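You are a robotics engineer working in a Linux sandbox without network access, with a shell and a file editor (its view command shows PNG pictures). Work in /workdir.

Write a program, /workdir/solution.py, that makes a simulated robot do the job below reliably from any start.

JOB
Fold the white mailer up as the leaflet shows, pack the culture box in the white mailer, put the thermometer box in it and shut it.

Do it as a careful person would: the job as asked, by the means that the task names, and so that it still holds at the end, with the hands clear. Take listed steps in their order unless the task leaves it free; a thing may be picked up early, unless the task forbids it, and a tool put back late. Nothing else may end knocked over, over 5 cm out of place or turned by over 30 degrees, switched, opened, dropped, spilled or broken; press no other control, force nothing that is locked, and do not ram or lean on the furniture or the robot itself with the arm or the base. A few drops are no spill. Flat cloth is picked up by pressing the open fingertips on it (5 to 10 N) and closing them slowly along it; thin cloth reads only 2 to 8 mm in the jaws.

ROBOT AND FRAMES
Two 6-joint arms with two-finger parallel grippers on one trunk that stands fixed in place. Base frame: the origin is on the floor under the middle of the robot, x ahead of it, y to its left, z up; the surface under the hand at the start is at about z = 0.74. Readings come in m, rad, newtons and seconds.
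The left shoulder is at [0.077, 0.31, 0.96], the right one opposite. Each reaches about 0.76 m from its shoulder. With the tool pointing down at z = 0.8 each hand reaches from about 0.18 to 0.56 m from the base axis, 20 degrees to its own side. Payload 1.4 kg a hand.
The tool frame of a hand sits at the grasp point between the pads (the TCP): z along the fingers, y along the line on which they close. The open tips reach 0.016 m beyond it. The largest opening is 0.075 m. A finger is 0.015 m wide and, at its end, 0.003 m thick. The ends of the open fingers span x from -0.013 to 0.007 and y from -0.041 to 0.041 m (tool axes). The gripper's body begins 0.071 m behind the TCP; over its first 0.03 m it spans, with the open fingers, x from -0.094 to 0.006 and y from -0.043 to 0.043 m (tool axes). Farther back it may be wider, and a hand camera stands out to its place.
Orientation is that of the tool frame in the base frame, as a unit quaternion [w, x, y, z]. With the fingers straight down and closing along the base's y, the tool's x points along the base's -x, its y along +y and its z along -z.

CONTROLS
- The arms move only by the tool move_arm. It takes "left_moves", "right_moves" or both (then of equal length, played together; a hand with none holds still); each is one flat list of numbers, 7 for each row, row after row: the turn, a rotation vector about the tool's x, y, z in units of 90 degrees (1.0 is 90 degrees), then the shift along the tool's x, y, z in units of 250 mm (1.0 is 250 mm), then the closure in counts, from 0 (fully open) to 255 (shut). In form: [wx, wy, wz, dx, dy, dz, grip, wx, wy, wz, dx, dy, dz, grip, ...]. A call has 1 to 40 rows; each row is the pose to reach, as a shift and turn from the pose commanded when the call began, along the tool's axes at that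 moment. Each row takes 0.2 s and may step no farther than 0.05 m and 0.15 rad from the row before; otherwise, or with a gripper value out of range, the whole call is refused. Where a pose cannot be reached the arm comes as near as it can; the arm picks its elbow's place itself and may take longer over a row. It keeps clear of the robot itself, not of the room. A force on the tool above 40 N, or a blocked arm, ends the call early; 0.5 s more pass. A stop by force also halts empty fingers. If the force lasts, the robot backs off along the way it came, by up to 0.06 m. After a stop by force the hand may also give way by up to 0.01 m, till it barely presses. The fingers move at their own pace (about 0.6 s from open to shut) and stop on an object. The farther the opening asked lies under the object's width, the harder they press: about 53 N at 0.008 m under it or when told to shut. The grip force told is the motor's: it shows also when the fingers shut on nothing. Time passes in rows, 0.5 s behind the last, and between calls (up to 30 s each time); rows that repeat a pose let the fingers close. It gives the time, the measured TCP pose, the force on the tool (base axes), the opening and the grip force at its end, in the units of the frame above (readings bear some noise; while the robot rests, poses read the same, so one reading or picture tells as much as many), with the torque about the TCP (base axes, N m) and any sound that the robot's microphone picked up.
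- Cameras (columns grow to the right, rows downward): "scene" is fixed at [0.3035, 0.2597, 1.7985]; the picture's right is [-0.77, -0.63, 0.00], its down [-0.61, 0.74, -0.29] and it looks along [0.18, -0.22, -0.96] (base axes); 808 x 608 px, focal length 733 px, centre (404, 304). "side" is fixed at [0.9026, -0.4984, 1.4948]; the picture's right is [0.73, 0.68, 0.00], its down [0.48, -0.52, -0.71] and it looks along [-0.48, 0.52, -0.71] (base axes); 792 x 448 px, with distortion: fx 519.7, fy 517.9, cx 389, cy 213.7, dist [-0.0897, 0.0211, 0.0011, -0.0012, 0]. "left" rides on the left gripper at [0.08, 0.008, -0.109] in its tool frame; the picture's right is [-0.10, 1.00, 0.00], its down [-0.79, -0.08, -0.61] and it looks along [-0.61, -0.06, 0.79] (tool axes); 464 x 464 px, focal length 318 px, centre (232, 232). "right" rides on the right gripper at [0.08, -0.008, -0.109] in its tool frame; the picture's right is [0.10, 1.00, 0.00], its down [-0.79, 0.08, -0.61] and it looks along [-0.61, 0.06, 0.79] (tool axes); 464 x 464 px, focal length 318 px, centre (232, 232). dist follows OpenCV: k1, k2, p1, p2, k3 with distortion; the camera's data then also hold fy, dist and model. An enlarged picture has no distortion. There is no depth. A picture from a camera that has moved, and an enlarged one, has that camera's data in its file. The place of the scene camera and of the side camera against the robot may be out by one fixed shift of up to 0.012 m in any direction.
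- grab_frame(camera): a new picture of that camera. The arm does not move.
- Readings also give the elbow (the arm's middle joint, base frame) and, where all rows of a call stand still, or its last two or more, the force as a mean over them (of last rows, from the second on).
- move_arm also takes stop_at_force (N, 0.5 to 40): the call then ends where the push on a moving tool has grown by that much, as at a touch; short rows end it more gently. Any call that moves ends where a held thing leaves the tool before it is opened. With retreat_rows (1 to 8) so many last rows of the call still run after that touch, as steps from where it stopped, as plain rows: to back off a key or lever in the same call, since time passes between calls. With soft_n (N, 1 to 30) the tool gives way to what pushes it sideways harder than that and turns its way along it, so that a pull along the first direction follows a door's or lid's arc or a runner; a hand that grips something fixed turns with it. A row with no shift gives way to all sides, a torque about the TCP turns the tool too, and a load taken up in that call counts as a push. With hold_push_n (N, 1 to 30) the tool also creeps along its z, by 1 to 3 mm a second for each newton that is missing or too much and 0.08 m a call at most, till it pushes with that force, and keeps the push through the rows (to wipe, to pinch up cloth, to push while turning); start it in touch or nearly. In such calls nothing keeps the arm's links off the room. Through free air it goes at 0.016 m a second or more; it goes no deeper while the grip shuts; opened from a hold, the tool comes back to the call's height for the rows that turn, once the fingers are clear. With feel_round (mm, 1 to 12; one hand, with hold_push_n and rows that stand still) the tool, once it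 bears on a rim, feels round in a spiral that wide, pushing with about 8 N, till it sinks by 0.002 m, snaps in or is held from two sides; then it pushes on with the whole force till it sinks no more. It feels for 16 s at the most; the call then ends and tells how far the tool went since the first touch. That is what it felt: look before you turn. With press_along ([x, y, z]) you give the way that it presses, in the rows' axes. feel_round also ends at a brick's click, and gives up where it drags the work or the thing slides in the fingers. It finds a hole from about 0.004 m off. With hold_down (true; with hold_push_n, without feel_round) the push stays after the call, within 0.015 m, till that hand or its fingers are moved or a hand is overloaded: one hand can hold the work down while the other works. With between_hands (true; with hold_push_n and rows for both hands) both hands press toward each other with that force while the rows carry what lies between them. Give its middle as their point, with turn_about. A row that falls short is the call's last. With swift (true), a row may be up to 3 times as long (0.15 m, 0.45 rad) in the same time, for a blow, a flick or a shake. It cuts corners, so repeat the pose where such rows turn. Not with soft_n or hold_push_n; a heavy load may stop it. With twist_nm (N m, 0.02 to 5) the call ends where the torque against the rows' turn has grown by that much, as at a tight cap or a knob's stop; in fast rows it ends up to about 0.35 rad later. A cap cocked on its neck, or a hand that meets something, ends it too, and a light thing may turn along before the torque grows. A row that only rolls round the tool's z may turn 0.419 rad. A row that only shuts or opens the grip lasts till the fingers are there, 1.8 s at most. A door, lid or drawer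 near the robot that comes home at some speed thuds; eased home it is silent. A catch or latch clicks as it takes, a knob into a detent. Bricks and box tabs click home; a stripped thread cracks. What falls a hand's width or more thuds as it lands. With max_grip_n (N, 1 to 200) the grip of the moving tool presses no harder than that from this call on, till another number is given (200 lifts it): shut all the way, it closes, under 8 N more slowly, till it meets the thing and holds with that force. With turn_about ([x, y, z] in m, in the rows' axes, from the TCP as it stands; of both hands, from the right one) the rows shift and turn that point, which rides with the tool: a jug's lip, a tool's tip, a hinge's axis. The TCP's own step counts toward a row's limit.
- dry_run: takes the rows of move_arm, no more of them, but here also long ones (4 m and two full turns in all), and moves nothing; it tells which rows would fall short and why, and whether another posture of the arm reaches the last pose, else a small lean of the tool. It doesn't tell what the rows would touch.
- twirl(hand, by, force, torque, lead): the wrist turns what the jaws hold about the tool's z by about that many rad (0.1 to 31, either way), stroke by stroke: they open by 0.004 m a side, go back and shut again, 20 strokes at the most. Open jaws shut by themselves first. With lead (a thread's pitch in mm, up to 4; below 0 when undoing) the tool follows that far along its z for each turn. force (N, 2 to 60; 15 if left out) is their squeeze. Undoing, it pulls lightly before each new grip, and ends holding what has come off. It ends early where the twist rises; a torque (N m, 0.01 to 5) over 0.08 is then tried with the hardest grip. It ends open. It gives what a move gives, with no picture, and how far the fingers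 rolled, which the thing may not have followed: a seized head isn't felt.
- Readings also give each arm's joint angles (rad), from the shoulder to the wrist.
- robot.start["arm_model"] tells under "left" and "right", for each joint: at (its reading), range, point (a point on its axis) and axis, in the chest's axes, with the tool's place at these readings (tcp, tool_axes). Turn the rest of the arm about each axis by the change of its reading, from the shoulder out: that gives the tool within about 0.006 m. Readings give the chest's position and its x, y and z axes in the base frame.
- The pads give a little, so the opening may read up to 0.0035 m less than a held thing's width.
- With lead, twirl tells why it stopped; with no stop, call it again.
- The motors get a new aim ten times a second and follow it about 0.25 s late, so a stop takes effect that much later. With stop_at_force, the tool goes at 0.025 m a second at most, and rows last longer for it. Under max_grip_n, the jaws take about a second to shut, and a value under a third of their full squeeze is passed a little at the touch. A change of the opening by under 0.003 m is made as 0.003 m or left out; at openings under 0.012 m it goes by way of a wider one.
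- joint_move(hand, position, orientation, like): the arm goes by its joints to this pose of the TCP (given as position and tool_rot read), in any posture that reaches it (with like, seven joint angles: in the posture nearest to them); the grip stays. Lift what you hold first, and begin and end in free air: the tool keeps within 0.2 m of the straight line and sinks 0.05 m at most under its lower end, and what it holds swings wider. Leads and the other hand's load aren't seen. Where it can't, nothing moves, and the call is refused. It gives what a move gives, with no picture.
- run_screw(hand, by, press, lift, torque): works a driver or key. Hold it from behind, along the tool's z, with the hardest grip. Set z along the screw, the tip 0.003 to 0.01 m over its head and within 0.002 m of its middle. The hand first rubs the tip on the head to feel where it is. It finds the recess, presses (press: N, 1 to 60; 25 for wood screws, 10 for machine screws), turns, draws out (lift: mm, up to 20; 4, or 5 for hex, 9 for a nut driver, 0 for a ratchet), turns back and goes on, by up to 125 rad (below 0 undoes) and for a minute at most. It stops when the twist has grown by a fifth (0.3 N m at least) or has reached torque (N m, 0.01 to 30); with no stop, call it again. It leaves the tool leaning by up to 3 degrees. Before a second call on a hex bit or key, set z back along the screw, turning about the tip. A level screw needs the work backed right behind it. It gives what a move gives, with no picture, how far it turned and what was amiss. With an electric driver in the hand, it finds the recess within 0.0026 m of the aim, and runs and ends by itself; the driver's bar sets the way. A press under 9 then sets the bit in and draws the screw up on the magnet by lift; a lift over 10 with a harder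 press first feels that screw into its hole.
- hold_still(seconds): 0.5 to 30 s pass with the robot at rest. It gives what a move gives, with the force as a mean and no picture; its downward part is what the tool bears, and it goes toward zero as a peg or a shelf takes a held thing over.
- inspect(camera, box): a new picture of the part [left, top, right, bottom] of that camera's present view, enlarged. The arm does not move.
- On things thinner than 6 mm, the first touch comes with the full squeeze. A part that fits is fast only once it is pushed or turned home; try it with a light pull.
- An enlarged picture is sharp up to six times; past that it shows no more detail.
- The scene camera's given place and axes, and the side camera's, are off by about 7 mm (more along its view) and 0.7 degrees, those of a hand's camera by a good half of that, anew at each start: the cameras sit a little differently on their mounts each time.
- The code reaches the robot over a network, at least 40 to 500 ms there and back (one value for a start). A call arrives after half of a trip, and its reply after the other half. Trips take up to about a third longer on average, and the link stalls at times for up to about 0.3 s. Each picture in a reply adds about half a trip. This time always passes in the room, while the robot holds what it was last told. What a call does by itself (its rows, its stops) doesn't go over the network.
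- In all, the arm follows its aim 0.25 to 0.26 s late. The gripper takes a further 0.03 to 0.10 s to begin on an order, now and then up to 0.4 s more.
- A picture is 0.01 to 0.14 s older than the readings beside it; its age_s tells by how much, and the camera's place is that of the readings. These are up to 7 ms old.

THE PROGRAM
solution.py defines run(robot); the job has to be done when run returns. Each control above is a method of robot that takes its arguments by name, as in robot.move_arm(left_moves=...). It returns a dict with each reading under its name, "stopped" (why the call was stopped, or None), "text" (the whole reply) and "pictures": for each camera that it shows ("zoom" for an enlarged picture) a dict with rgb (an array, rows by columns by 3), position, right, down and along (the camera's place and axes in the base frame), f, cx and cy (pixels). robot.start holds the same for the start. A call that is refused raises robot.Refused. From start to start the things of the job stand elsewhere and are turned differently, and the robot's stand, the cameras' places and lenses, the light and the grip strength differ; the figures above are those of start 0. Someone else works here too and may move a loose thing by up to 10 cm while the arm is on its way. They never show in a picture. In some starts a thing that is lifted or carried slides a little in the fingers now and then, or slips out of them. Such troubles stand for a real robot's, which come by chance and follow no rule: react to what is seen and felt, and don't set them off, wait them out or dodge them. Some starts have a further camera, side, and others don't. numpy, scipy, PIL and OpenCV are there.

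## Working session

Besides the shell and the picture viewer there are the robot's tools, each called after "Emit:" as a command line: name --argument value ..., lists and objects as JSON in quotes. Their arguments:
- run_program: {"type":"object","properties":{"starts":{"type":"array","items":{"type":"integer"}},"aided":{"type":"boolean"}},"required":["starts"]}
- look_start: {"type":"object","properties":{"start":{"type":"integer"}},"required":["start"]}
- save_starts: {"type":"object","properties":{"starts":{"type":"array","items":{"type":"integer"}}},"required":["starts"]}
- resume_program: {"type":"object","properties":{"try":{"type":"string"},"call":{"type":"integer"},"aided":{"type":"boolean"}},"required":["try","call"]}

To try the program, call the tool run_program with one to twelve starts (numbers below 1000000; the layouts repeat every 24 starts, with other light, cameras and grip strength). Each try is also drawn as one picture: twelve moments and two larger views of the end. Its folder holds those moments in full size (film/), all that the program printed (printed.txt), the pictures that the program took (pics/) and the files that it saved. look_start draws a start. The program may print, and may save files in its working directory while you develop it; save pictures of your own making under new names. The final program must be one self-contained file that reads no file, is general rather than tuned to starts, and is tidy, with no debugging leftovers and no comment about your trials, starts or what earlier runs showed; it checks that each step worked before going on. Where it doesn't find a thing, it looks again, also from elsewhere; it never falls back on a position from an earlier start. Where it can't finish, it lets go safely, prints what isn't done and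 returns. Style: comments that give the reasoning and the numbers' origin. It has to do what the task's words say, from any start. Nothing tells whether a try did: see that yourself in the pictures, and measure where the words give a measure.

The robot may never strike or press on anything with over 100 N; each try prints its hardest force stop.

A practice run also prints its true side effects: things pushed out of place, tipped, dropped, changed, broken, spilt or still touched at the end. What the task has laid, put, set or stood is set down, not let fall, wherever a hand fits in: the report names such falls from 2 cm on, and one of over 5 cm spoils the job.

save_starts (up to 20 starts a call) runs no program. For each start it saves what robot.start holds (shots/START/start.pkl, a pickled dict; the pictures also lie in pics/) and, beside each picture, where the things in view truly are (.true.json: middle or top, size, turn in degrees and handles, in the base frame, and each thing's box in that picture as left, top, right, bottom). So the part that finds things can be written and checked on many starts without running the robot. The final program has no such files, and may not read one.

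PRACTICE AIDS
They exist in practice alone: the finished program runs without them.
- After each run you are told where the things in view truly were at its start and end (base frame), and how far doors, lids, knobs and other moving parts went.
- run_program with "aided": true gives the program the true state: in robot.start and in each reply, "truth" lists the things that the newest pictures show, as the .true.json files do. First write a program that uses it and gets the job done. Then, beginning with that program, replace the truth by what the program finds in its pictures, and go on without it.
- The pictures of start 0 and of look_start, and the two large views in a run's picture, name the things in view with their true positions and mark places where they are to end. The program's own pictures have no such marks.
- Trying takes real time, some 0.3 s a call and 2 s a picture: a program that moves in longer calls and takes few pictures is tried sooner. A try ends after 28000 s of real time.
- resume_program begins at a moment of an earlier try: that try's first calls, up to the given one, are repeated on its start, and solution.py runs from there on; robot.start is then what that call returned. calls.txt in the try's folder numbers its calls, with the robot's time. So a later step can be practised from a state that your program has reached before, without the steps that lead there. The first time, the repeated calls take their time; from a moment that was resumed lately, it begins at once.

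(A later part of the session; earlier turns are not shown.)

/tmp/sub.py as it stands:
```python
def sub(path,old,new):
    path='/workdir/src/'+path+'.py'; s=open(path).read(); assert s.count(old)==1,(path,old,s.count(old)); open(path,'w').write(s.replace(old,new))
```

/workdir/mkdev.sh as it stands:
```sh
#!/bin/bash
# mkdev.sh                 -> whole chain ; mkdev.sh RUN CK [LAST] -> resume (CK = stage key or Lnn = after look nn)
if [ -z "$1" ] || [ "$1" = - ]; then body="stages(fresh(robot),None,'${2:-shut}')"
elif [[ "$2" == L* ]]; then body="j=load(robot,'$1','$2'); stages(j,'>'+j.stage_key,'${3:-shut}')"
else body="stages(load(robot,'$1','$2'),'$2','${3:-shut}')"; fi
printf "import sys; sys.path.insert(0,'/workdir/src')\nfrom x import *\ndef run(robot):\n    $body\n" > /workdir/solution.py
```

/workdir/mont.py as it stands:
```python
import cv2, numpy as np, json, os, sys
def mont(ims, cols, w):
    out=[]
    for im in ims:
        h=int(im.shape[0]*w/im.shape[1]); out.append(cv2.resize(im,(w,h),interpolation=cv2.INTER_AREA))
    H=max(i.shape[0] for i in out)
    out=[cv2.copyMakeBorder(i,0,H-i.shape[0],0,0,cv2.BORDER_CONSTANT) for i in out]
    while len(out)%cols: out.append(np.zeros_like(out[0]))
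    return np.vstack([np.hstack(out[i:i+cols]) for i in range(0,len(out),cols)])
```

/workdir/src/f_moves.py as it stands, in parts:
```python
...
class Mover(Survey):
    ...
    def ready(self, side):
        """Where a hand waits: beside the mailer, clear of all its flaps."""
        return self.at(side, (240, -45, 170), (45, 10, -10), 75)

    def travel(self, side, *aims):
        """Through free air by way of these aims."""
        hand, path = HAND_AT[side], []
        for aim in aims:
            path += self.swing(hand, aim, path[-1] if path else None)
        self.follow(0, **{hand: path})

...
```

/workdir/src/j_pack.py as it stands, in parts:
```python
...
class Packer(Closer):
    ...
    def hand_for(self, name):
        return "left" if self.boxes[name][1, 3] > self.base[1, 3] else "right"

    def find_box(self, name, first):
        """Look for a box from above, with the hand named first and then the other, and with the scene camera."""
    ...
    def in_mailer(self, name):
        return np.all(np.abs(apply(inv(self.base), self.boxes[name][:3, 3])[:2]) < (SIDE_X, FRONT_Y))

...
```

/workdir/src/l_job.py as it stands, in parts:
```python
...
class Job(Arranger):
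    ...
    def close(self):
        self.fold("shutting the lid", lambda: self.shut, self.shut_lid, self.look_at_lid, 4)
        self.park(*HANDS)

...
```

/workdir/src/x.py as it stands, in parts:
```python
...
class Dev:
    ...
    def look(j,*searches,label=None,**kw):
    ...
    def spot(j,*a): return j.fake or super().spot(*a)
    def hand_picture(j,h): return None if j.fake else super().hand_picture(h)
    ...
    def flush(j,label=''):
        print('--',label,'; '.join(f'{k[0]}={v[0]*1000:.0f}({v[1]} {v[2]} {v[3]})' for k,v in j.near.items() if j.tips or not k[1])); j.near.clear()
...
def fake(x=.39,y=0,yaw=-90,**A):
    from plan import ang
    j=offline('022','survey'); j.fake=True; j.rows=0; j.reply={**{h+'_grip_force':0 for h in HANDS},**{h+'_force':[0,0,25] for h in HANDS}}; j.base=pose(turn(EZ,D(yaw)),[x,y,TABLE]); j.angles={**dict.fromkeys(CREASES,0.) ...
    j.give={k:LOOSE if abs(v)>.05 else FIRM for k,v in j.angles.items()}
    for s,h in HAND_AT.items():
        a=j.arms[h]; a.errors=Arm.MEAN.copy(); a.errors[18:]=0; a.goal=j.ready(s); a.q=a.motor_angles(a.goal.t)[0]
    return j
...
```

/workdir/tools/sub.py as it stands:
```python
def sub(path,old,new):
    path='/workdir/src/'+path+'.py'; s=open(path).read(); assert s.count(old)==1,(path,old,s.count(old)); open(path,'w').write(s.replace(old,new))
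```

```bash
cd /workdir && python - <<'E'
import sys; sys.path.insert(0,'/tmp')
from sub import sub
sub('g_fold','for force in (17, 20, 23):','for force in (17, 21, 25):')
E
grep -h "  box" runs/089_start*/printed.txt | cut -c1-110; cat sn.py
```

```text
  box 1 cultu left 296 1.00 at 0.397,0.343,120 M[ 250.  -211.7]
  box 2 therm right 332 0.95 at 0.529,-0.307,84 M[-229.3  246.2]
  box 3 cultu left 296 1.00 at 0.396,0.343,120 M[ 250.7 -211.6]
  box 4 cultu left 296 1.00 at 0.397,0.420,0 M[ 293.6 -275.4]
  box 5 therm right 300 1.00 at 0.528,-0.307,84 M[-227.9  247. ]
  box 6 therm right 368 1.00 at 0.519,-0.379,27 M[-262.2  311.6]
  box 20 cultu left 296 1.00 at 0.395,0.419,0 M[-426.3   13.6]
  box 25 cultu left 127 0.68 at 0.432,0.012,1 M[-18.   43.1]
  box 26 cultu left 0 0.00
  box 27 cultu left 0 0.00
  box 28 cultu left 0 0.00
  box 29 cultu left 134 0.71 at 0.434,0.011,1 M[-17.5  44.7]
  box 30 cultu scene 296 1.00 at 0.414,0.029,91 M[-35.9  25.2]
  box 31 therm right 336 1.00 at 0.519,-0.380,28 M[374.3 125.8]
  box 36 therm right 294 0.98 at 0.366,-0.013,90 M[  2.7 -21.1]
  box 1 cultu left 196 1.00 at 0.502,0.242,127 M[ 349.5 -127.2]
  box 2 therm right 224 1.00 at 0.481,-0.442,103 M[-250.7  202.4]
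  box 3 cultu left 304 1.00 at 0.500,0.243,128 M[ 351.1 -126.1]
  box 4 cultu left 296 1.00 at 0.519,0.340,180 M[ 428.4 -186.7]
  box 18 cultu left 304 1.00 at 0.518,0.338,180 M[-335.   144.8]
  box 23 cultu left 204 0.98 at 0.413,0.032,92 M[-34.   25.5]
  box 24 therm right 320 1.00 at 0.480,-0.441,102 M[441.9  72.7]
  box 29 therm right 300 1.00 at 0.369,-0.010,92 M[  3.9 -15.3]
  box 1 cultu left 184 1.00 at 0.631,0.244,75 M[-244.5  252.8]
  box 2 therm right 368 1.00 at 0.588,-0.367,160 M[357.9 143.6]
  box 3 cultu left 200 1.00 at 0.531,0.263,86 M[-274.7  155.1]
  box 4 cultu left 304 1.00 at 0.532,0.261,85 M[-272.6  156.4]
  box 5 cultu left 296 1.00 at 0.515,0.341,-180 M[-353.4  147.8]
  box 18 cultu left 296 1.00 at 0.516,0.340,-180 M[-345.3  117. ]
  box 23 cultu left 204 1.00 at 0.414,0.033,88 M[-35.1  25.5]
  box 24 therm right 324 1.00 at 0.588,-0.368,160 M[359.7 213.5]
  box 25 therm held 196 1.00 slid [-0.3 -0.5 -5. ] tilt -1
  box 26 therm held 192 1.00 slid [-0.2 -0.6 -5.2] tilt -1
  box 29 therm right 296 1.00 at 0.367,-0.006,88 M[  4.5 -16.3]
import sys,glob,cv2,os
from mont import mont
run=sorted(glob.glob('/workdir/runs/*'))[-1] if len(sys.argv)<2 or sys.argv[1]=='-' else glob.glob(f'/workdir/runs/{sys.argv[1]}*')[0]
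fs=sorted(glob.glob(run+'/'+os.environ.get('K','snap')+'_*.jpg'))
if len(sys.argv)>2 and sys.argv[2]!=':': fs=eval('fs['+sys.argv[2]+']') if ':' in sys.argv[2] else [fs[int(i)] for i in sys.argv[2].split(',')]
cols=int(sys.argv[3]) if len(sys.argv)>3 else (4 if len(fs)>9 else 3 if len(fs)>4 else 2)
if os.path.exists('/workdir/v/a.png'): os.remove('/workdir/v/a.png')
print(run,len(fs))
if fs: cv2.imwrite('/workdir/v/a.png',mont([cv2.imread(f) for f in fs],cols,1600//cols))
```

```bash
cd /workdir && python - <<'E'
import cv2
from mont import mont
fs=['089_start104/box_025','089_start113/box_023','089_start122/box_023','089_start104/box_036','089_start113/box_029','089_start122/box_029']
cv2.imwrite('v/a.png',mont([cv2.imread(f'runs/{f}.jpg') for f in fs],3,440))
E
cat src/c_see.py | sed -n 1,110p
```

```text
from b_model import *


# ---------------------------------------------------------------- pictures
class Picture:
    """One picture with its pinhole camera; pose has the axes right, down, along."""

    def __init__(self, data):
        self.rgb = np.ascontiguousarray(data["rgb"])
        self.f, self.centre = data["f"], np.array([data["cx"], data["cy"]]) - 0.5
        if data.get("dist") is not None:
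            had = np.array([[self.f, 0, self.centre[0]], [0, data.get("fy", self.f), self.centre[1]], [0, 0, 1]])
            wanted = had.copy()
            wanted[1, 1] = self.f
            self.rgb = cv2.undistort(self.rgb, had, np.asarray(data["dist"], float), None, wanted)
        u, _, vt = np.linalg.svd(np.stack([data["right"], data["down"], data["along"]], 1))
        self.told = pose(u @ vt, data["position"])
        self.pose = self.told
        self.hidden = np.zeros(self.rgb.shape[:2], np.uint8)
        # The wood is brown and the board white: the blue channel parts them best.
        self.blue = cv2.GaussianBlur(self.rgb[..., 2].astype(np.float32), (0, 0), 0.7)

    def project(self, pts, at=None):
        p = apply(inv(self.pose if at is None else at), pts)
        return self.centre + self.f * p[..., :2] / np.maximum(p[..., 2:], 0.01)

    def on_plane(self, uv, z):
        uv = np.asarray(uv, float)
        rays = np.concatenate([(uv - self.centre) / self.f, np.ones(uv.shape[:-1] + (1,))], -1) @ self.pose[:3, :3].T
        return self.pose[:3, 3] + rays * (z - self.pose[2, 3]) / np.minimum(rays[..., 2:], -1e-3)

    def hide(self, parts, margin):
        """Mark the pixels that these convex pieces cover, and a margin in pixels round them."""
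        for part in parts:
            depth = apply(inv(self.pose), part)[:, 2]
            if depth.max() > 0.02:
                hull = cv2.convexHull(np.clip(self.project(part), -9999, 9999).astype(np.int32))
                cv2.fillConvexPoly(self.hidden, hull, 1)
                cv2.polylines(self.hidden, [hull], True, 1, 2 * margin + 1)

    def usable(self, uv):
        h, w = self.hidden.shape
        x, y = np.round(uv[..., 0]).astype(int), np.round(uv[..., 1]).astype(int)
        within = (x > 1) & (y > 1) & (x < w - 2) & (y < h - 2)
        return within & (self.hidden[np.clip(y, 0, h - 1), np.clip(x, 0, w - 1)] == 0)


def sample(image, uv):
    uv = uv.astype(np.float32)
    return cv2.remap(image, uv[..., 0], uv[..., 1], cv2.INTER_LINEAR, borderMode=cv2.BORDER_REPLICATE)


def picture_normals(pic, pts, normals, tangents):
    """Pixels of rim points, and the rim's outward normals in the picture."""
    uv = pic.project(pts)
    t = pic.project(pts + 1e-3 * tangents) - uv
    n = np.stack([t[:, 1], -t[:, 0]], 1) / np.maximum(np.linalg.norm(t, axis=1), 1e-9)[:, None]
    flip = np.sum(n * (pic.project(pts + 1e-3 * normals) - uv), 1) < 0
    n[flip] *= -1
    return uv, n


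def seek_rim(pic, uv, n, reach):
    """Along each normal, the nearest strong step from white board to something darker."""
    steps = np.arange(-reach - 2, reach + 2.01, 0.5 if reach < 8 else 1.0)
    k = 2 if reach < 8 else 1
    line = uv[:, None] + steps[None, :, None] * n[:, None]
    v = sample(pic.blue, line)
    drop = (v[:, :-2 * k] - v[:, 2 * k:]) * pic.usable(line)[:, k:-k]
    strength = drop / (v[:, :-2 * k] + 25)
    score = np.minimum(strength, 0.25) * (1 - 0.5 * (steps[k:-k] / (reach + 2)) ** 2)
    score[:, 1:-1] *= (drop[:, 1:-1] >= drop[:, :-2]) & (drop[:, 1:-1] >= drop[:, 2:])
    i = np.argmax(score[:, 1:-1], 1) + 1
    rows = np.arange(len(uv))
    a, b, c = drop[rows, i - 1], drop[rows, i], drop[rows, i + 1]
    fine = np.clip(0.5 * (a - c) / np.minimum(a - 2 * b + c, -1e-6), -0.5, 0.5)
    offset = steps[k:-k][i] + fine * (steps[1] - steps[0])
    return uv + offset[:, None] * n, (score[rows, i] > 0.06) & pic.usable(uv)


def solve(residuals, x, prior, scale, rounds=4):
    """Gauss-Newton with Cauchy weights; prior(x) gives further residuals in sigmas.

    Returns the solution and the information matrix of the data alone.
    """
    x = np.array(x, float)
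    for _ in range(rounds):
        r, p = residuals(x), prior(x)
        nudged = [x + 1e-5 * e for e in np.eye(len(x))]
        j = np.stack([residuals(y) - r for y in nudged], 1) / 1e-5
        jp = np.stack([prior(y) - p for y in nudged], 1) / 1e-5
        w = 1 / (1 + (r / scale) ** 2) / scale ** 2
        information = j.T @ (w[:, None] * j)
        x -= np.linalg.solve(information + jp.T @ jp, j.T @ (w * r) + jp.T @ p)
    return x, information


RIM, RIM_OUT = blank_outline(0.004)
# How far a hand camera may sit off its told place (rad, m): the task's figures.
MOUNT_SIGMA = np.array([0.005] * 3 + [0.003, 0.003, 0.005])


def place_camera(pic, base, reaches=(40, 40, 25, 15, 8, 4, 3, 3)):
    """Move a picture's camera till the flat blank at base fits what it shows.

    Returns the information matrix of the camera's pose (a twist in its own frame)
    and the share of the rim in view that was found within a pixel.
    """
    pts, out = apply(base, RIM), RIM_OUT @ base[:3, :3].T
    start = pic.pose
```

View /workdir/v/a.png

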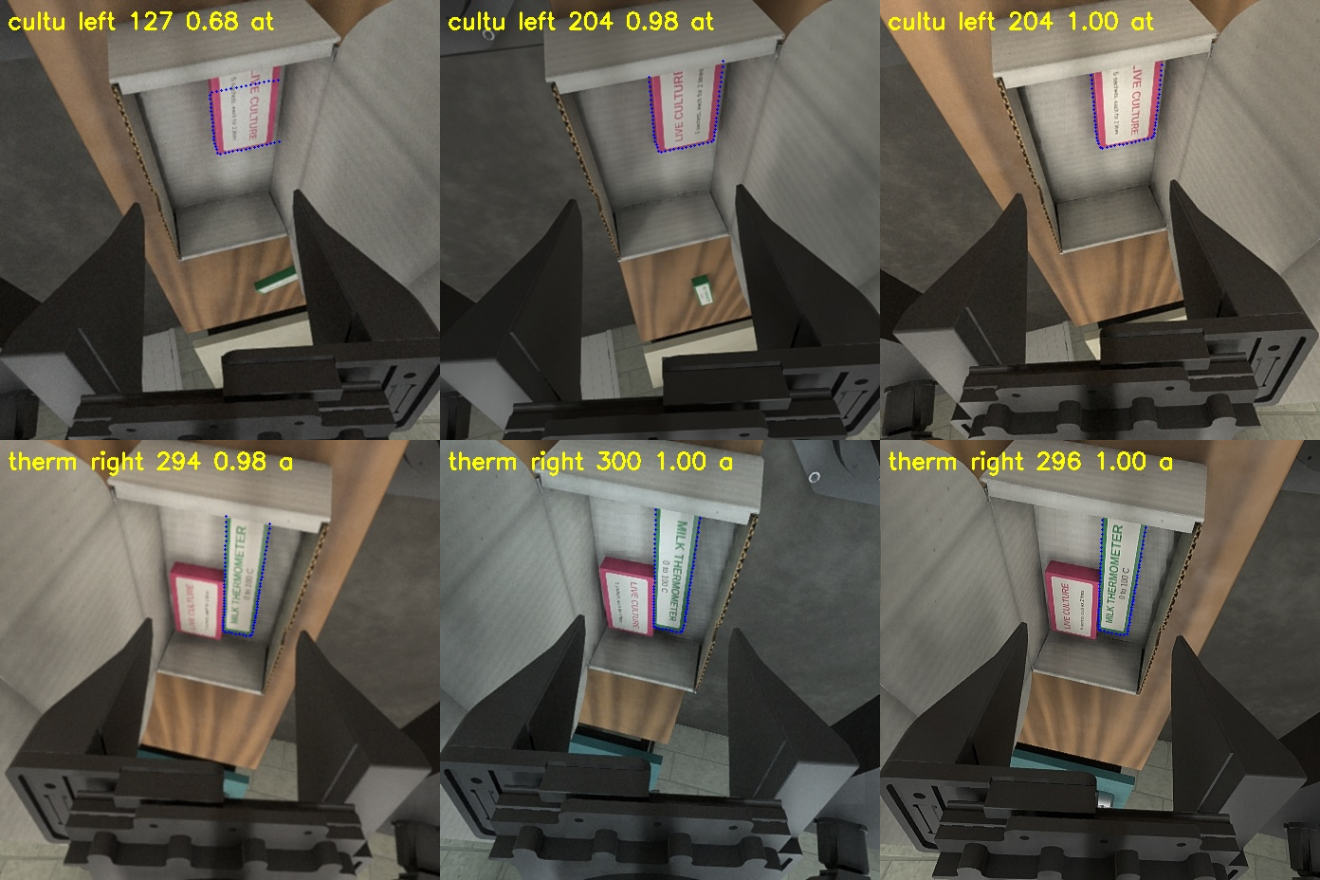

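```bash
cd /workdir && python - <<'E'
import sys; sys.path.insert(0,'/tmp')
from sub import sub
sub('j_pack','''        hand = self.hand_for(name)
        side = SIDE_OF[hand]
        self.look()
        self.travel(side, self.at(side, (70, -25, 130), (22, 30, -90), 75))
        self.go(hand, self.arms[hand].goal, rest=2)
        if not self.spot(name, self.hand_picture(hand), hand):
            self.find_box(name, hand)
        for side in HAND_AT:
            self.travel(side, self.ready(side))
        if self.in_mailer(name):
''','''        hand = self.hand_for(name)
        self.look()
        # The nearer side wall hides part of a box from the hand that packed it.
        if not (self.peer_in(name, OTHER[hand]) or self.peer_in(name, hand)):
            self.find_box(name, hand)
            for side in HAND_AT:
                self.travel(side, self.ready(side))
        if self.in_mailer(name):
''')
sub('j_pack','''    def look_for(self, name):
''','''    def peer_in(self, name, hand):
        """Whether a hand's camera sees a box from over its side wall."""
        side = SIDE_OF[hand]
        self.travel(side, self.at(side, (60, -25, 130), (22, 30, -90), 75))
        self.go(hand, self.arms[hand].goal, rest=2)
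        found = self.spot(name, self.hand_picture(hand), hand)
        self.travel(side, self.ready(side))
        return found

    def look_for(self, name):
''')
E
cat /tmp/k2.py; cat > /tmp/u2.py <<'E'
import sys; sys.path.insert(0,'/workdir/src'); sys.path.insert(0,'/workdir')
from plan import *
for x in (.37,.4):
    j=fake(x,f=90,b=90,fe=90,be=90,o=90,t=80,i=99)
    for h in HANDS: j.peer_in(CULTURE,h); j.flush('peer')
E
python /tmp/u2.py; ./mkdev.sh
```

```text
import sys; sys.path.insert(0,'/workdir/src'); sys.path.insert(0,'/workdir')
from plan import *
for x in (.335,.40):
  for name,p,yaw in ((CULTURE,(.4,.42),10),(THERMOMETER,(.45,-.36),70)):
    j=fake(x,f=90,b=88,fe=90,be=90,o=90,t=80,i=99,wR=19); j.tips=True
    j.boxes[name]=pose(turn(EZ,D(yaw)),[*p,TABLE+.009])
    j.boxes.setdefault(CULTURE,j.berth(CULTURE,-1,30,29,3)); _f=j.follow
    def follow(rest=1,**paths):
        _f(rest,**paths)
        for h in paths:
            if j.arms[h].carrying or j.arms[h].grip_limit==BOX_GRIP: j.arms[h].opening=SIZES[name][1]/1.044
    j.follow=follow
    j.pack(name); j.flush(name); j.look_for(name); j.flush('look'); print(j.rows)
-- peer l:tuck=5(f+2 peer_in242 )
-- peer r:tuck=5(f-2 peer_in245 )
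-- peer l:tuck=4(f+2 peer_in242 )
-- peer r:tuck=4(f-2 peer_in242 )
```

Emit:
run_program --starts '[216,217,222]' --aided true

```text
start 216: the program ran to its end; ended at 1418 s after 776 calls; force stops 0; side effects: none; picture: runs/092_start216/film.png
truly, at the start (base frame, m): white mailer middle [0.52, -0.04, 0.741], turned 46.0 degrees; culture box middle [0.578, 0.299, 0.749], turned -119.0 degrees; white mailer inside top [0.517, -0.038, 0.743], turned 46.0 degrees; thermometer box middle [0.334, -0.321, 0.749], turned -74.0 degrees; white mailer left inner wall middle [0.379, -0.188, 0.741], turned to 0.0 degrees (shut 90.0, open 0.0); white mailer left back ear middle [0.366, -0.069, 0.741], turned to 0.0 degrees (shut 90.0, open 0.0); white mailer left wall top middle [0.402, -0.163, 0.741], turned to 0.0 degrees (shut 90.0, open 0.0); white mailer left outer wall middle [0.426, -0.138, 0.741], turned to 0.0 degrees (shut 90.0, open 0.0); white mailer left lid wing middle [0.306, 0.005, 0.741], turned to 0.0 degrees (shut 90.0, open 0.0); white mailer left front ear middle [0.498, -0.196, 0.741], turned to -0.0 degrees (shut 90.0, open 0.0); white mailer back wall middle [0.453, 0.024, 0.741], turned to -0.0 degrees (shut 90.0, open 0.0); white mailer lid middle [0.387, 0.087, 0.741], turned to -0.0 degrees (shut 90.0, open 0.0); white mailer front wall middle [0.587, -0.105, 0.741], turned to 0.0 degrees (shut 90.0, open 0.0); white mailer tuck flap middle [0.323, 0.148, 0.741], turned to -0.0 degrees (shut 90.0, open 0.0); white mailer right lid wing middle [0.466, 0.171, 0.741], turned to 0.0 degrees (shut 90.0, open 0.0); white mailer right back ear middle [0.542, 0.115, 0.741], turned to 0.0 degrees (shut 90.0, open 0.0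)
truly, at the end (base frame, m): white mailer middle [0.377, -0.02, 0.741], turned -92.0 degrees; culture box middle [0.404, 0.018, 0.752], turned 89.0 degrees; white mailer inside top [0.381, -0.02, 0.743], turned -92.0 degrees; thermometer box middle [0.361, -0.027, 0.752], turned 89.0 degrees; white mailer right lid wing middle [0.371, -0.111, 0.819], turned to 92.6 degrees (shut 90.0, open 0.0); white mailer right wall top middle [0.374, -0.12, 0.805], turned to 80.7 degrees (shut 90.0, open 0.0); white mailer left lid wing middle [0.376, 0.071, 0.819], turned to 92.8 degrees (shut 90.0, open 0.0); white mailer left wall top middle [0.38, 0.08, 0.805], turned to 80.9 degrees (shut 90.0, open 0.0); white mailer right front ear middle [0.34, -0.119, 0.772], turned to 89.6 degrees (shut 90.0, open 0.0); white mailer right outer wall middle [0.374, -0.123, 0.773], turned to 89.6 degrees (shut 90.0, open 0.0); white mailer left front ear middle [0.346, 0.081, 0.772], turned to 89.6 degrees (shut 90.0, open 0.0); white mailer left outer wall middle [0.38, 0.084, 0.773], turned to 89.6 degrees (shut 90.0, open 0.0); white mailer right inner wall middle [0.374, -0.116, 0.775], turned to 98.6 degrees (shut 90.0, open 0.0); white mailer left inner wall middle [0.38, 0.077, 0.775], turned to 98.4 degrees (shut 90.0, open 0.0); white mailer right back ear middle [0.408, -0.121, 0.771], turned to 89.6 degrees (shut 90.0, open 0.0); white mailer left back ear middle [0.413, 0.079, 0.771], turned to 89.6 degrees (shut 90.0, open 0.0)
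truly, parts that move: white mailer left inner wall turns from 90 (shut) to 0 (open) degrees: 0 at the start, 0 to 109.9 on the way, 98.4 at the end; white mailer left back ear turns from 90 (shut) to 0 (open) degrees: 0 at the start, -45.4 to 167.4 on the way, 89.6 at the end; white mailer left wall top turns from 90 (shut) to 0 (open) degrees: 0 at the start, -0.3 to 98.2 on the way, 80.9 at the end; white mailer left outer wall turns from 90 (shut) to 0 (open) degrees: 0 at the start, -0.1 to 90.5 on the way, 89.6 at the end; white mailer left lid wing turns from 90 (shut) to 0 (open) degrees: 0 at the start, -0.2 to 172 on the way, 92.8 at the end; white mailer left front ear turns from 90 (shut) to 0 (open) degrees: -0 at the start, -76.4 to 163.9 on the way, 89.6 at the end; white mailer back wall turns from 90 (shut) to 0 (open) degrees: -0 at the start, -0 to 152.3 on the way, 90.8 at the end; white mailer lid turns from 90 (shut) to 0 (open) degrees: -0 at the start, -3.3 to 88.7 on the way, 55.7 at the end
ush l k86 105/2 -> 0.408,-0.017,-76.2 err -20,3,-4.5
  push l k68 22/2 -> 0.412,-0.014,-78.5 err -2,-4,1.1
  push r k31 62/1 -> 0.384,-0.003,-90.5 err 1,0,-1.7
look 7 c171 | 1.00 moved 0,0,0.0 
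checkpoint laid call 171 t 353.9
look 8 c183 | 0.99 moved -1,1,0.1 front=17
look 9 c215 | 0.99 moved 3,8,3.4 front=86 feR=-38 feL=-38
look 10 c228 | 0.99 moved 2,2,-0.3 wR=19
look 11 c250 | 0.96 moved 0,0,0.0 back=33
look 12 c278 | 0.96 moved 1,-0,-0.1 back=89 beR=-19 beL=-22
checkpoint walls call 278 t 561.2
look 13 c331 | 0.97 moved -0,-0,0.2 front=87 back=76 feR=83 beR=90
look 14 c384 | 0.96 moved 0,-1,-0.2 back=73 feL=90 beL=91
checkpoint ears call 384 t 740.4
look 15 c396 | 0.96 moved 3,0,0.1 iR=13 feR=86
call 431 TEXT ['heard: click, click']
look 16 c441 | 0.88 moved -0,1,0.6 back=89 wR=-3
look 17 c453 | 0.88 moved -2,0,-0.1 iL=13
call 483 TEXT ['heard: click, click']
look 18 c493 | 0.84 moved 1,-1,-0.4 
checkpoint sides call 493 t 938.7
  box 19 cultu left 304 1.00 at 0.513,0.362,152 M[-364.6  135. ]
look 22 c507 | 0.71 moved -0,0,-0.0 
look 23 c517 | 0.84 moved 0,0,-0.1 
  box 24 cultu right 296 1.00 at 0.420,0.033,92 M[-41.5  24.9]
checkpoint cult call 521 t 989.1
  box 25 therm right 308 1.00 at 0.378,-0.400,180 M[388.6 -38.1]
look 28 c535 | 0.79 moved -0,-0,0.1 
look 29 c545 | 0.82 moved 3,-7,-2.0 lid=1
  box 30 therm left 376 1.00 at 0.376,-0.024,92 M[ 10.8 -13.9]
checkpoint therm call 549 t 1040.9
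look 31 c579 | 0.79 moved 3,-5,-1.6 tuck=75
look 32 c609 | 0.79 moved -0,1,0.4 lid=-4 tuck=77 wR=92
look 33 c641 | 0.79 moved -0,-1,-0.6 lid=-1 wL=92
checkpoint flaps call 641 t 1193.8
call 653 STOPPED row 5 (right hand): the held thing left the tool
call 654 STOPPED row 1 (right hand): the held thing left the tool
call 658 STOPPED row 4 (right hand): the held thing left the tool
call 660 STOPPED row 5 (right hand): the held thing left the tool
pressed r [ -5.8 -30.   67.3] miss [-0.8 11.6  3.1] F [ 2.5 -0.8 14. ] w 75.1 1.0
look 34 c682 | 0.67 moved 1,-0,-0.1 lid=50 tuck=87
pressed r [  3.5 -41.4  68.1] miss [8.5 0.2 3.9] F [ 4.1 -2.9 20.8] w 74.7 0.0
look 35 c712 | 0.67 moved 1,-1,-0.3 lid=54 tuck=81
pressed r [  2.9 -41.3  68. ] miss [7.9 0.4 3.8] F [ 2.1 -2.  20.7] w 74.7 0.0
look 36 c742 | 0.69 moved 1,-1,-0.6 tuck=78
pressed r [  2.8 -40.9  68.2] miss [7.8 0.7 4. ] F [ 4.  -2.7 22.5] w 74.7 0.0
look 37 c772 | 0.68 moved 1,-1,-0.2 
STOPPED in shutting the lid : shutting the lid did not come right in 4 tries ['close:129', 'fold:85', 'step:55', 'need:138']

start 217: the program ran to its end; ended at 1337 s after 673 calls; force stops 0; side effects: none; picture: runs/092_start217/film.png
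truly, at the start (base frame, m): white mailer middle [0.446, -0.029, 0.741], turned -31.0 degrees; culture box middle [0.356, 0.289, 0.749], turned 33.0 degrees; white mailer inside top [0.448, -0.026, 0.743], turned -31.0 degrees; thermometer box middle [0.341, -0.294, 0.749], turned 53.0 degrees; white mailer left inner wall middle [0.27, 0.075, 0.741], turned to 0.0 degrees (shut 90.0, open 0.0); white mailer left wall top middle [0.3, 0.058, 0.741], turned to 0.0 degrees (shut 90.0, open 0.0); white mailer left outer wall middle [0.33, 0.04, 0.741], turned to 0.0 degrees (shut 90.0, open 0.0); white mailer left front ear middle [0.29, -0.043, 0.741], turned to -0.0 degrees (shut 90.0, open 0.0); white mailer front wall middle [0.398, -0.109, 0.741], turned to 0.0 degrees (shut 90.0, open 0.0); white mailer left back ear middle [0.383, 0.115, 0.741], turned to 0.0 degrees (shut 90.0, open 0.0); white mailer right front ear middle [0.509, -0.173, 0.741], turned to -0.0 degrees (shut 90.0, open 0.0); white mailer left lid wing middle [0.441, 0.189, 0.741], turned to 0.0 degrees (shut 90.0, open 0.0); white mailer back wall middle [0.493, 0.051, 0.741], turned to -0.0 degrees (shut 90.0, open 0.0); white mailer right outer wall middle [0.562, -0.098, 0.741], turned to 0.0 degrees (shut 90.0, open 0.0); white mailer right wall top middle [0.592, -0.116, 0.741], turned to 0.0 degrees (shut 90.0, open 0.0); white mailer lid middle [0.54, 0.129, 0.741], turned to -0.0 degrees (shut 90.0, open 0.0)
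truly, at the end (base frame, m): white mailer middle [0.393, -0.013, 0.741], turned -91.0 degrees; culture box middle [0.419, 0.024, 0.752], turned -90.0 degrees; white mailer inside top [0.397, -0.013, 0.743], turned -91.0 degrees; thermometer box middle [0.376, -0.025, 0.752], turned 91.0 degrees
truly, parts that move: white mailer left inner wall turns from 90 (shut) to 0 (open) degrees: 0 at the start, 0 to 110.1 on the way, 98.5 at the end; white mailer left wall top turns from 90 (shut) to 0 (open) degrees: 0 at the start, -0.8 to 98.4 on the way, 80.8 at the end; white mailer left outer wall turns from 90 (shut) to 0 (open) degrees: 0 at the start, 0 to 90.5 on the way, 89.6 at the end; white mailer left front ear turns from 90 (shut) to 0 (open) degrees: -0 at the start, -76.9 to 167.3 on the way, 89.5 at the end; white mailer front wall turns from 90 (shut) to 0 (open) degrees: 0 at the start, 0 to 160.8 on the way, 89.3 at the end; white mailer left back ear turns from 90 (shut) to 0 (open) degrees: 0 at the start, -31.9 to 165.7 on the way, 89.6 at the end; white mailer right front ear turns from 90 (shut) to 0 (open) degrees: -0 at the start, -76.9 to 164.6 on the way, 89.5 at the end; white mailer left lid wing turns from 90 (shut) to 0 (open) degrees: 0 at the start, -0.5 to 172 on the way, 92.3 at the end
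left 10 views 0.58
right 10 views 0.56
checkpoint survey call 51 t 109.6
  box 1 cultu left 304 1.00 at 0.350,0.286,32 M[-237.8  227.4]
  box 2 therm right 376 1.00 at 0.328,-0.296,52 M[  46.1 -281.1]
  box 3 cultu left 296 1.00 at 0.349,0.287,33 M[-239.3  227.9]
  box 4 cultu left 304 1.00 at 0.360,0.418,180 M[-297.3  346.1]
  box 5 therm right 292 1.00 at 0.328,-0.296,52 M[  45.9 -280.8]
  box 6 therm right 360 1.00 at 0.360,-0.398,-0 M[ 125.9 -351. ]
  push r k11 195/4 -> 0.372,0.020,-53.1 err 29,-19,9.1
  push l k86 62/3 -> 0.397,-0.010,-60.7 err -10,1,-1.6
  push r k29 105/2 -> 0.358,-0.004,-78.9 err 2,7,-1.2
  push l k63 62/1 -> 0.386,0.001,-89.5 err -2,-1,-1.4
look 7 c136 | 1.00 moved -0,-0,0.0 
checkpoint laid call 136 t 298.6
look 8 c149 | 0.99 moved -0,1,0.1 front=18
look 9 c181 | 0.99 moved 2,5,2.3 front=88 feR=-39 feL=-39
look 10 c195 | 0.99 moved 1,1,-0.3 wR=18
look 11 c217 | 0.97 moved 0,0,0.0 back=33
look 12 c244 | 0.95 moved 0,0,-0.0 front=83 back=89 beR=-20 wR=17 beL=-22
checkpoint walls call 244 t 524.1
look 13 c299 | 0.96 moved 0,-1,0.2 front=88 back=76 feR=75 beR=90
look 14 c353 | 0.95 moved -0,0,-0.3 back=74 feL=94 beL=91
checkpoint ears call 353 t 723.1
look 15 c365 | 0.95 moved 3,-0,0.1 iR=13 feR=86
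call 403 TEXT ['heard: click, click']
look 16 c413 | 0.88 moved -1,1,1.0 back=89 wR=-2
look 17 c425 | 0.89 moved -1,0,0.2 iL=10
call 454 TEXT ['heard: click, click']
look 18 c464 | 0.86 moved 1,-1,-0.4 
checkpoint sides call 464 t 936.4
  box 19 cultu left 296 1.00 at 0.359,0.419,180 M[-425.1   -4.2]
look 22 c478 | 0.75 moved 0,-0,0.0 
look 23 c487 | 0.85 moved 0,0,-0.1 
  box 24 cultu right 296 1.00 at 0.412,0.038,93 M[-42.1  26.7]
checkpoint cult call 491 t 992.4
  box 25 therm right 316 1.00 at 0.359,-0.399,180 M[391.2 -50. ]
look 28 c505 | 0.81 moved 0,0,0.0 
look 29 c515 | 0.84 moved 2,-6,-2.0 
  box 30 therm left 368 1.00 at 0.368,-0.024,93 M[ 16.2 -14.6]
checkpoint therm call 519 t 1048.1
look 31 c552 | 0.78 moved 4,-1,-1.7 lid=1 tuck=13
look 32 c581 | 0.77 moved 2,2,-0.9 tuck=55
look 33 c611 | 0.79 moved -1,0,0.6 lid=-1 tuck=70 wR=93
look 34 c641 | 0.76 moved 2,-0,-0.5 wR=96 wL=91
checkpoint flaps call 641 t 1270.3
pressed r [  1.8 -45.   61.9] miss [ 6.8 -3.4 -2.3] F [ 1.9 -1.7 20. ] w 74.8 0.1
look 35 c672 | 0.88 moved 0,-0,-0.0 lid=92 tuck=88
checkpoint shut call 673 t 1336.7

start 222: the program ran to its end; ended at 1313 s after 658 calls; force stops 0; side effects: none; picture: runs/092_start222/film.png
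truly, at the start (base frame, m): white mailer middle [0.45, 0.104, 0.741], turned -47.0 degrees; culture box middle [0.427, 0.431, 0.749], turned -54.0 degrees; white mailer inside top [0.453, 0.107, 0.743], turned -47.0 degrees; thermometer box middle [0.384, -0.251, 0.749], turned 118.0 degrees; white mailer left back ear middle [0.43, 0.26, 0.741], turned to 0.0 degrees (shut 90.0, open 0.0); white mailer left inner wall middle [0.31, 0.253, 0.741], turned to 0.0 degrees (shut 90.0, open 0.0); white mailer left wall top middle [0.334, 0.228, 0.741], turned to 0.0 degrees (shut 90.0, open 0.0); white mailer left outer wall middle [0.358, 0.202, 0.741], turned to 0.0 degrees (shut 90.0, open 0.0); white mailer left lid wing middle [0.506, 0.315, 0.741], turned to 0.0 degrees (shut 90.0, open 0.0); white mailer front wall middle [0.382, 0.041, 0.741], turned to 0.0 degrees (shut 90.0, open 0.0); white mailer left front ear middle [0.296, 0.134, 0.741], turned to -0.0 degrees (shut 90.0, open 0.0); white mailer back wall middle [0.518, 0.168, 0.741], turned to -0.0 degrees (shut 90.0, open 0.0); white mailer right front ear middle [0.47, -0.052, 0.741], turned to -0.0 degrees (shut 90.0, open 0.0); white mailer lid middle [0.585, 0.23, 0.741], turned to -0.0 degrees (shut 90.0, open 0.0); white mailer tuck flap middle [0.649, 0.29, 0.741], turned to -0.0 degrees (shut 90.0, open 0.0); white mailer right outer wall middle [0.542, 0.005, 0.741], turned to 0.0 degrees (shut 90.0, open 0.0)
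truly, at the end (base frame, m): white mailer middle [0.393, -0.003, 0.741], turned -90.0 degrees; culture box middle [0.419, 0.034, 0.752], turned -89.0 degrees; thermometer box middle [0.377, -0.014, 0.752], turned -88.0 degrees
truly, parts that move: white mailer left back ear turns from 90 (shut) to 0 (open) degrees: 0 at the start, -45.9 to 167.3 on the way, 89.6 at the end; white mailer left inner wall turns from 90 (shut) to 0 (open) degrees: 0 at the start, 0 to 109.6 on the way, 98.7 at the end; white mailer left wall top turns from 90 (shut) to 0 (open) degrees: 0 at the start, -0.3 to 98.3 on the way, 80.5 at the end; white mailer left outer wall turns from 90 (shut) to 0 (open) degrees: 0 at the start, -0.1 to 90.5 on the way, 89.6 at the end; white mailer left lid wing turns from 90 (shut) to 0 (open) degrees: 0 at the start, -0.1 to 172 on the way, 93.1 at the end; white mailer front wall turns from 90 (shut) to 0 (open) degrees: 0 at the start, 0 to 161.1 on the way, 90.4 at the end; white mailer left front ear turns from 90 (shut) to 0 (open) degrees: -0 at the start, -77.8 to 165.5 on the way, 89.6 at the end; white mailer back wall turns from 90 (shut) to 0 (open) degrees: -0 at the start, -0.1 to 152.5 on the way, 91 at the end
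u left 260 1.00 at 0.419,0.433,126 M[-254.1  207.9]
  box 2 therm right 376 1.00 at 0.378,-0.248,118 M[ 214.7 -287.8]
  box 3 cultu left 304 1.00 at 0.419,0.433,126 M[-254.8  207.4]
  box 4 cultu left 236 1.00 at 0.418,0.498,152 M[-302.6  250.8]
  box 5 therm right 312 1.00 at 0.377,-0.249,118 M[ 215.6 -289. ]
  box 6 therm right 360 1.00 at 0.381,-0.399,180 M[ 327.9 -388.8]
  push r k19 160/3 -> 0.381,0.214,-70.1 err 7,4,-2.9
  push l k90 105/2 -> 0.373,0.161,-85.8 err -4,6,-2.0
  push l k90 62/2 -> 0.361,0.131,-94.7 err -2,3,-0.9
  push l k74 130/1 -> 0.377,0.004,-90.1 err -7,4,0.7
look 7 c134 | 0.99 moved 0,-0,0.0 
checkpoint laid call 134 t 293.9
look 8 c146 | 1.00 moved -1,1,-0.0 front=12
look 9 c180 | 0.99 moved 1,1,0.2 front=91 feR=-41 feL=-41
look 10 c192 | 0.99 moved 1,1,-0.2 wR=18
look 11 c214 | 0.98 moved -0,0,0.0 back=32
look 12 c241 | 0.98 moved 0,0,-0.0 back=89 lid=2 beR=-20 wR=15 beL=-22
checkpoint walls call 241 t 517.2
look 13 c294 | 0.97 moved -0,0,0.2 back=77 feR=74 beR=88 wR=19
look 14 c347 | 0.94 moved 1,-1,-0.4 back=72 feL=91 beL=91
checkpoint ears call 347 t 713.0
look 15 c359 | 0.94 moved 3,-0,0.0 iR=10 feR=84
call 397 TEXT ['heard: click, click']
look 16 c407 | 0.91 moved -0,1,0.4 back=88 wR=-3
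look 17 c419 | 0.91 moved -2,-0,-0.1 iL=14
call 449 TEXT ['heard: click, click']
look 18 c459 | 0.86 moved 1,-1,-0.4 
checkpoint sides call 459 t 931.3
  box 19 cultu left 304 1.00 at 0.417,0.497,152 M[-496.3   35.9]
look 22 c473 | 0.78 moved 0,-0,-0.0 
look 23 c481 | 0.86 moved -0,0,-0.1 
  box 24 cultu right 304 1.00 at 0.404,0.043,90 M[-41.5  25.8]
checkpoint cult call 485 t 986.2
  box 25 therm right 328 1.00 at 0.379,-0.400,180 M[401.2   2.9]
look 28 c499 | 0.80 moved -0,0,0.0 
look 29 c508 | 0.83 moved 2,-6,-1.8 
  box 30 therm left 368 1.00 at 0.357,-0.011,89 M[ 11.7 -15.8]
checkpoint therm call 512 t 1041.2
look 31 c543 | 0.78 moved 9,-5,-2.3 tuck=73
look 32 c554 | 0.79 moved 1,-3,-0.1 
look 33 c584 | 0.80 moved -1,-0,0.1 tuck=76 wR=93
look 34 c616 | 0.79 moved 2,-2,-0.1 wL=93
checkpoint flaps call 616 t 1232.7
call 629 STOPPED row 4 (right hand): the held thing left the tool
call 631 STOPPED row 5 (right hand): the held thing left the tool
call 635 STOPPED row 2 (right hand): the held thing left the tool
call 636 STOPPED row 2 (right hand): the held thing left the tool
pressed r [ -6.  -33.   66.7] miss [-1.   8.6  2.5] F [ 1.8 -0.4 16.6] w 74.9 0.3
look 35 c657 | 0.76 moved 1,-1,0.0 lid=89 tuck=90
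checkpoint shut call 658 t 1313.0
```

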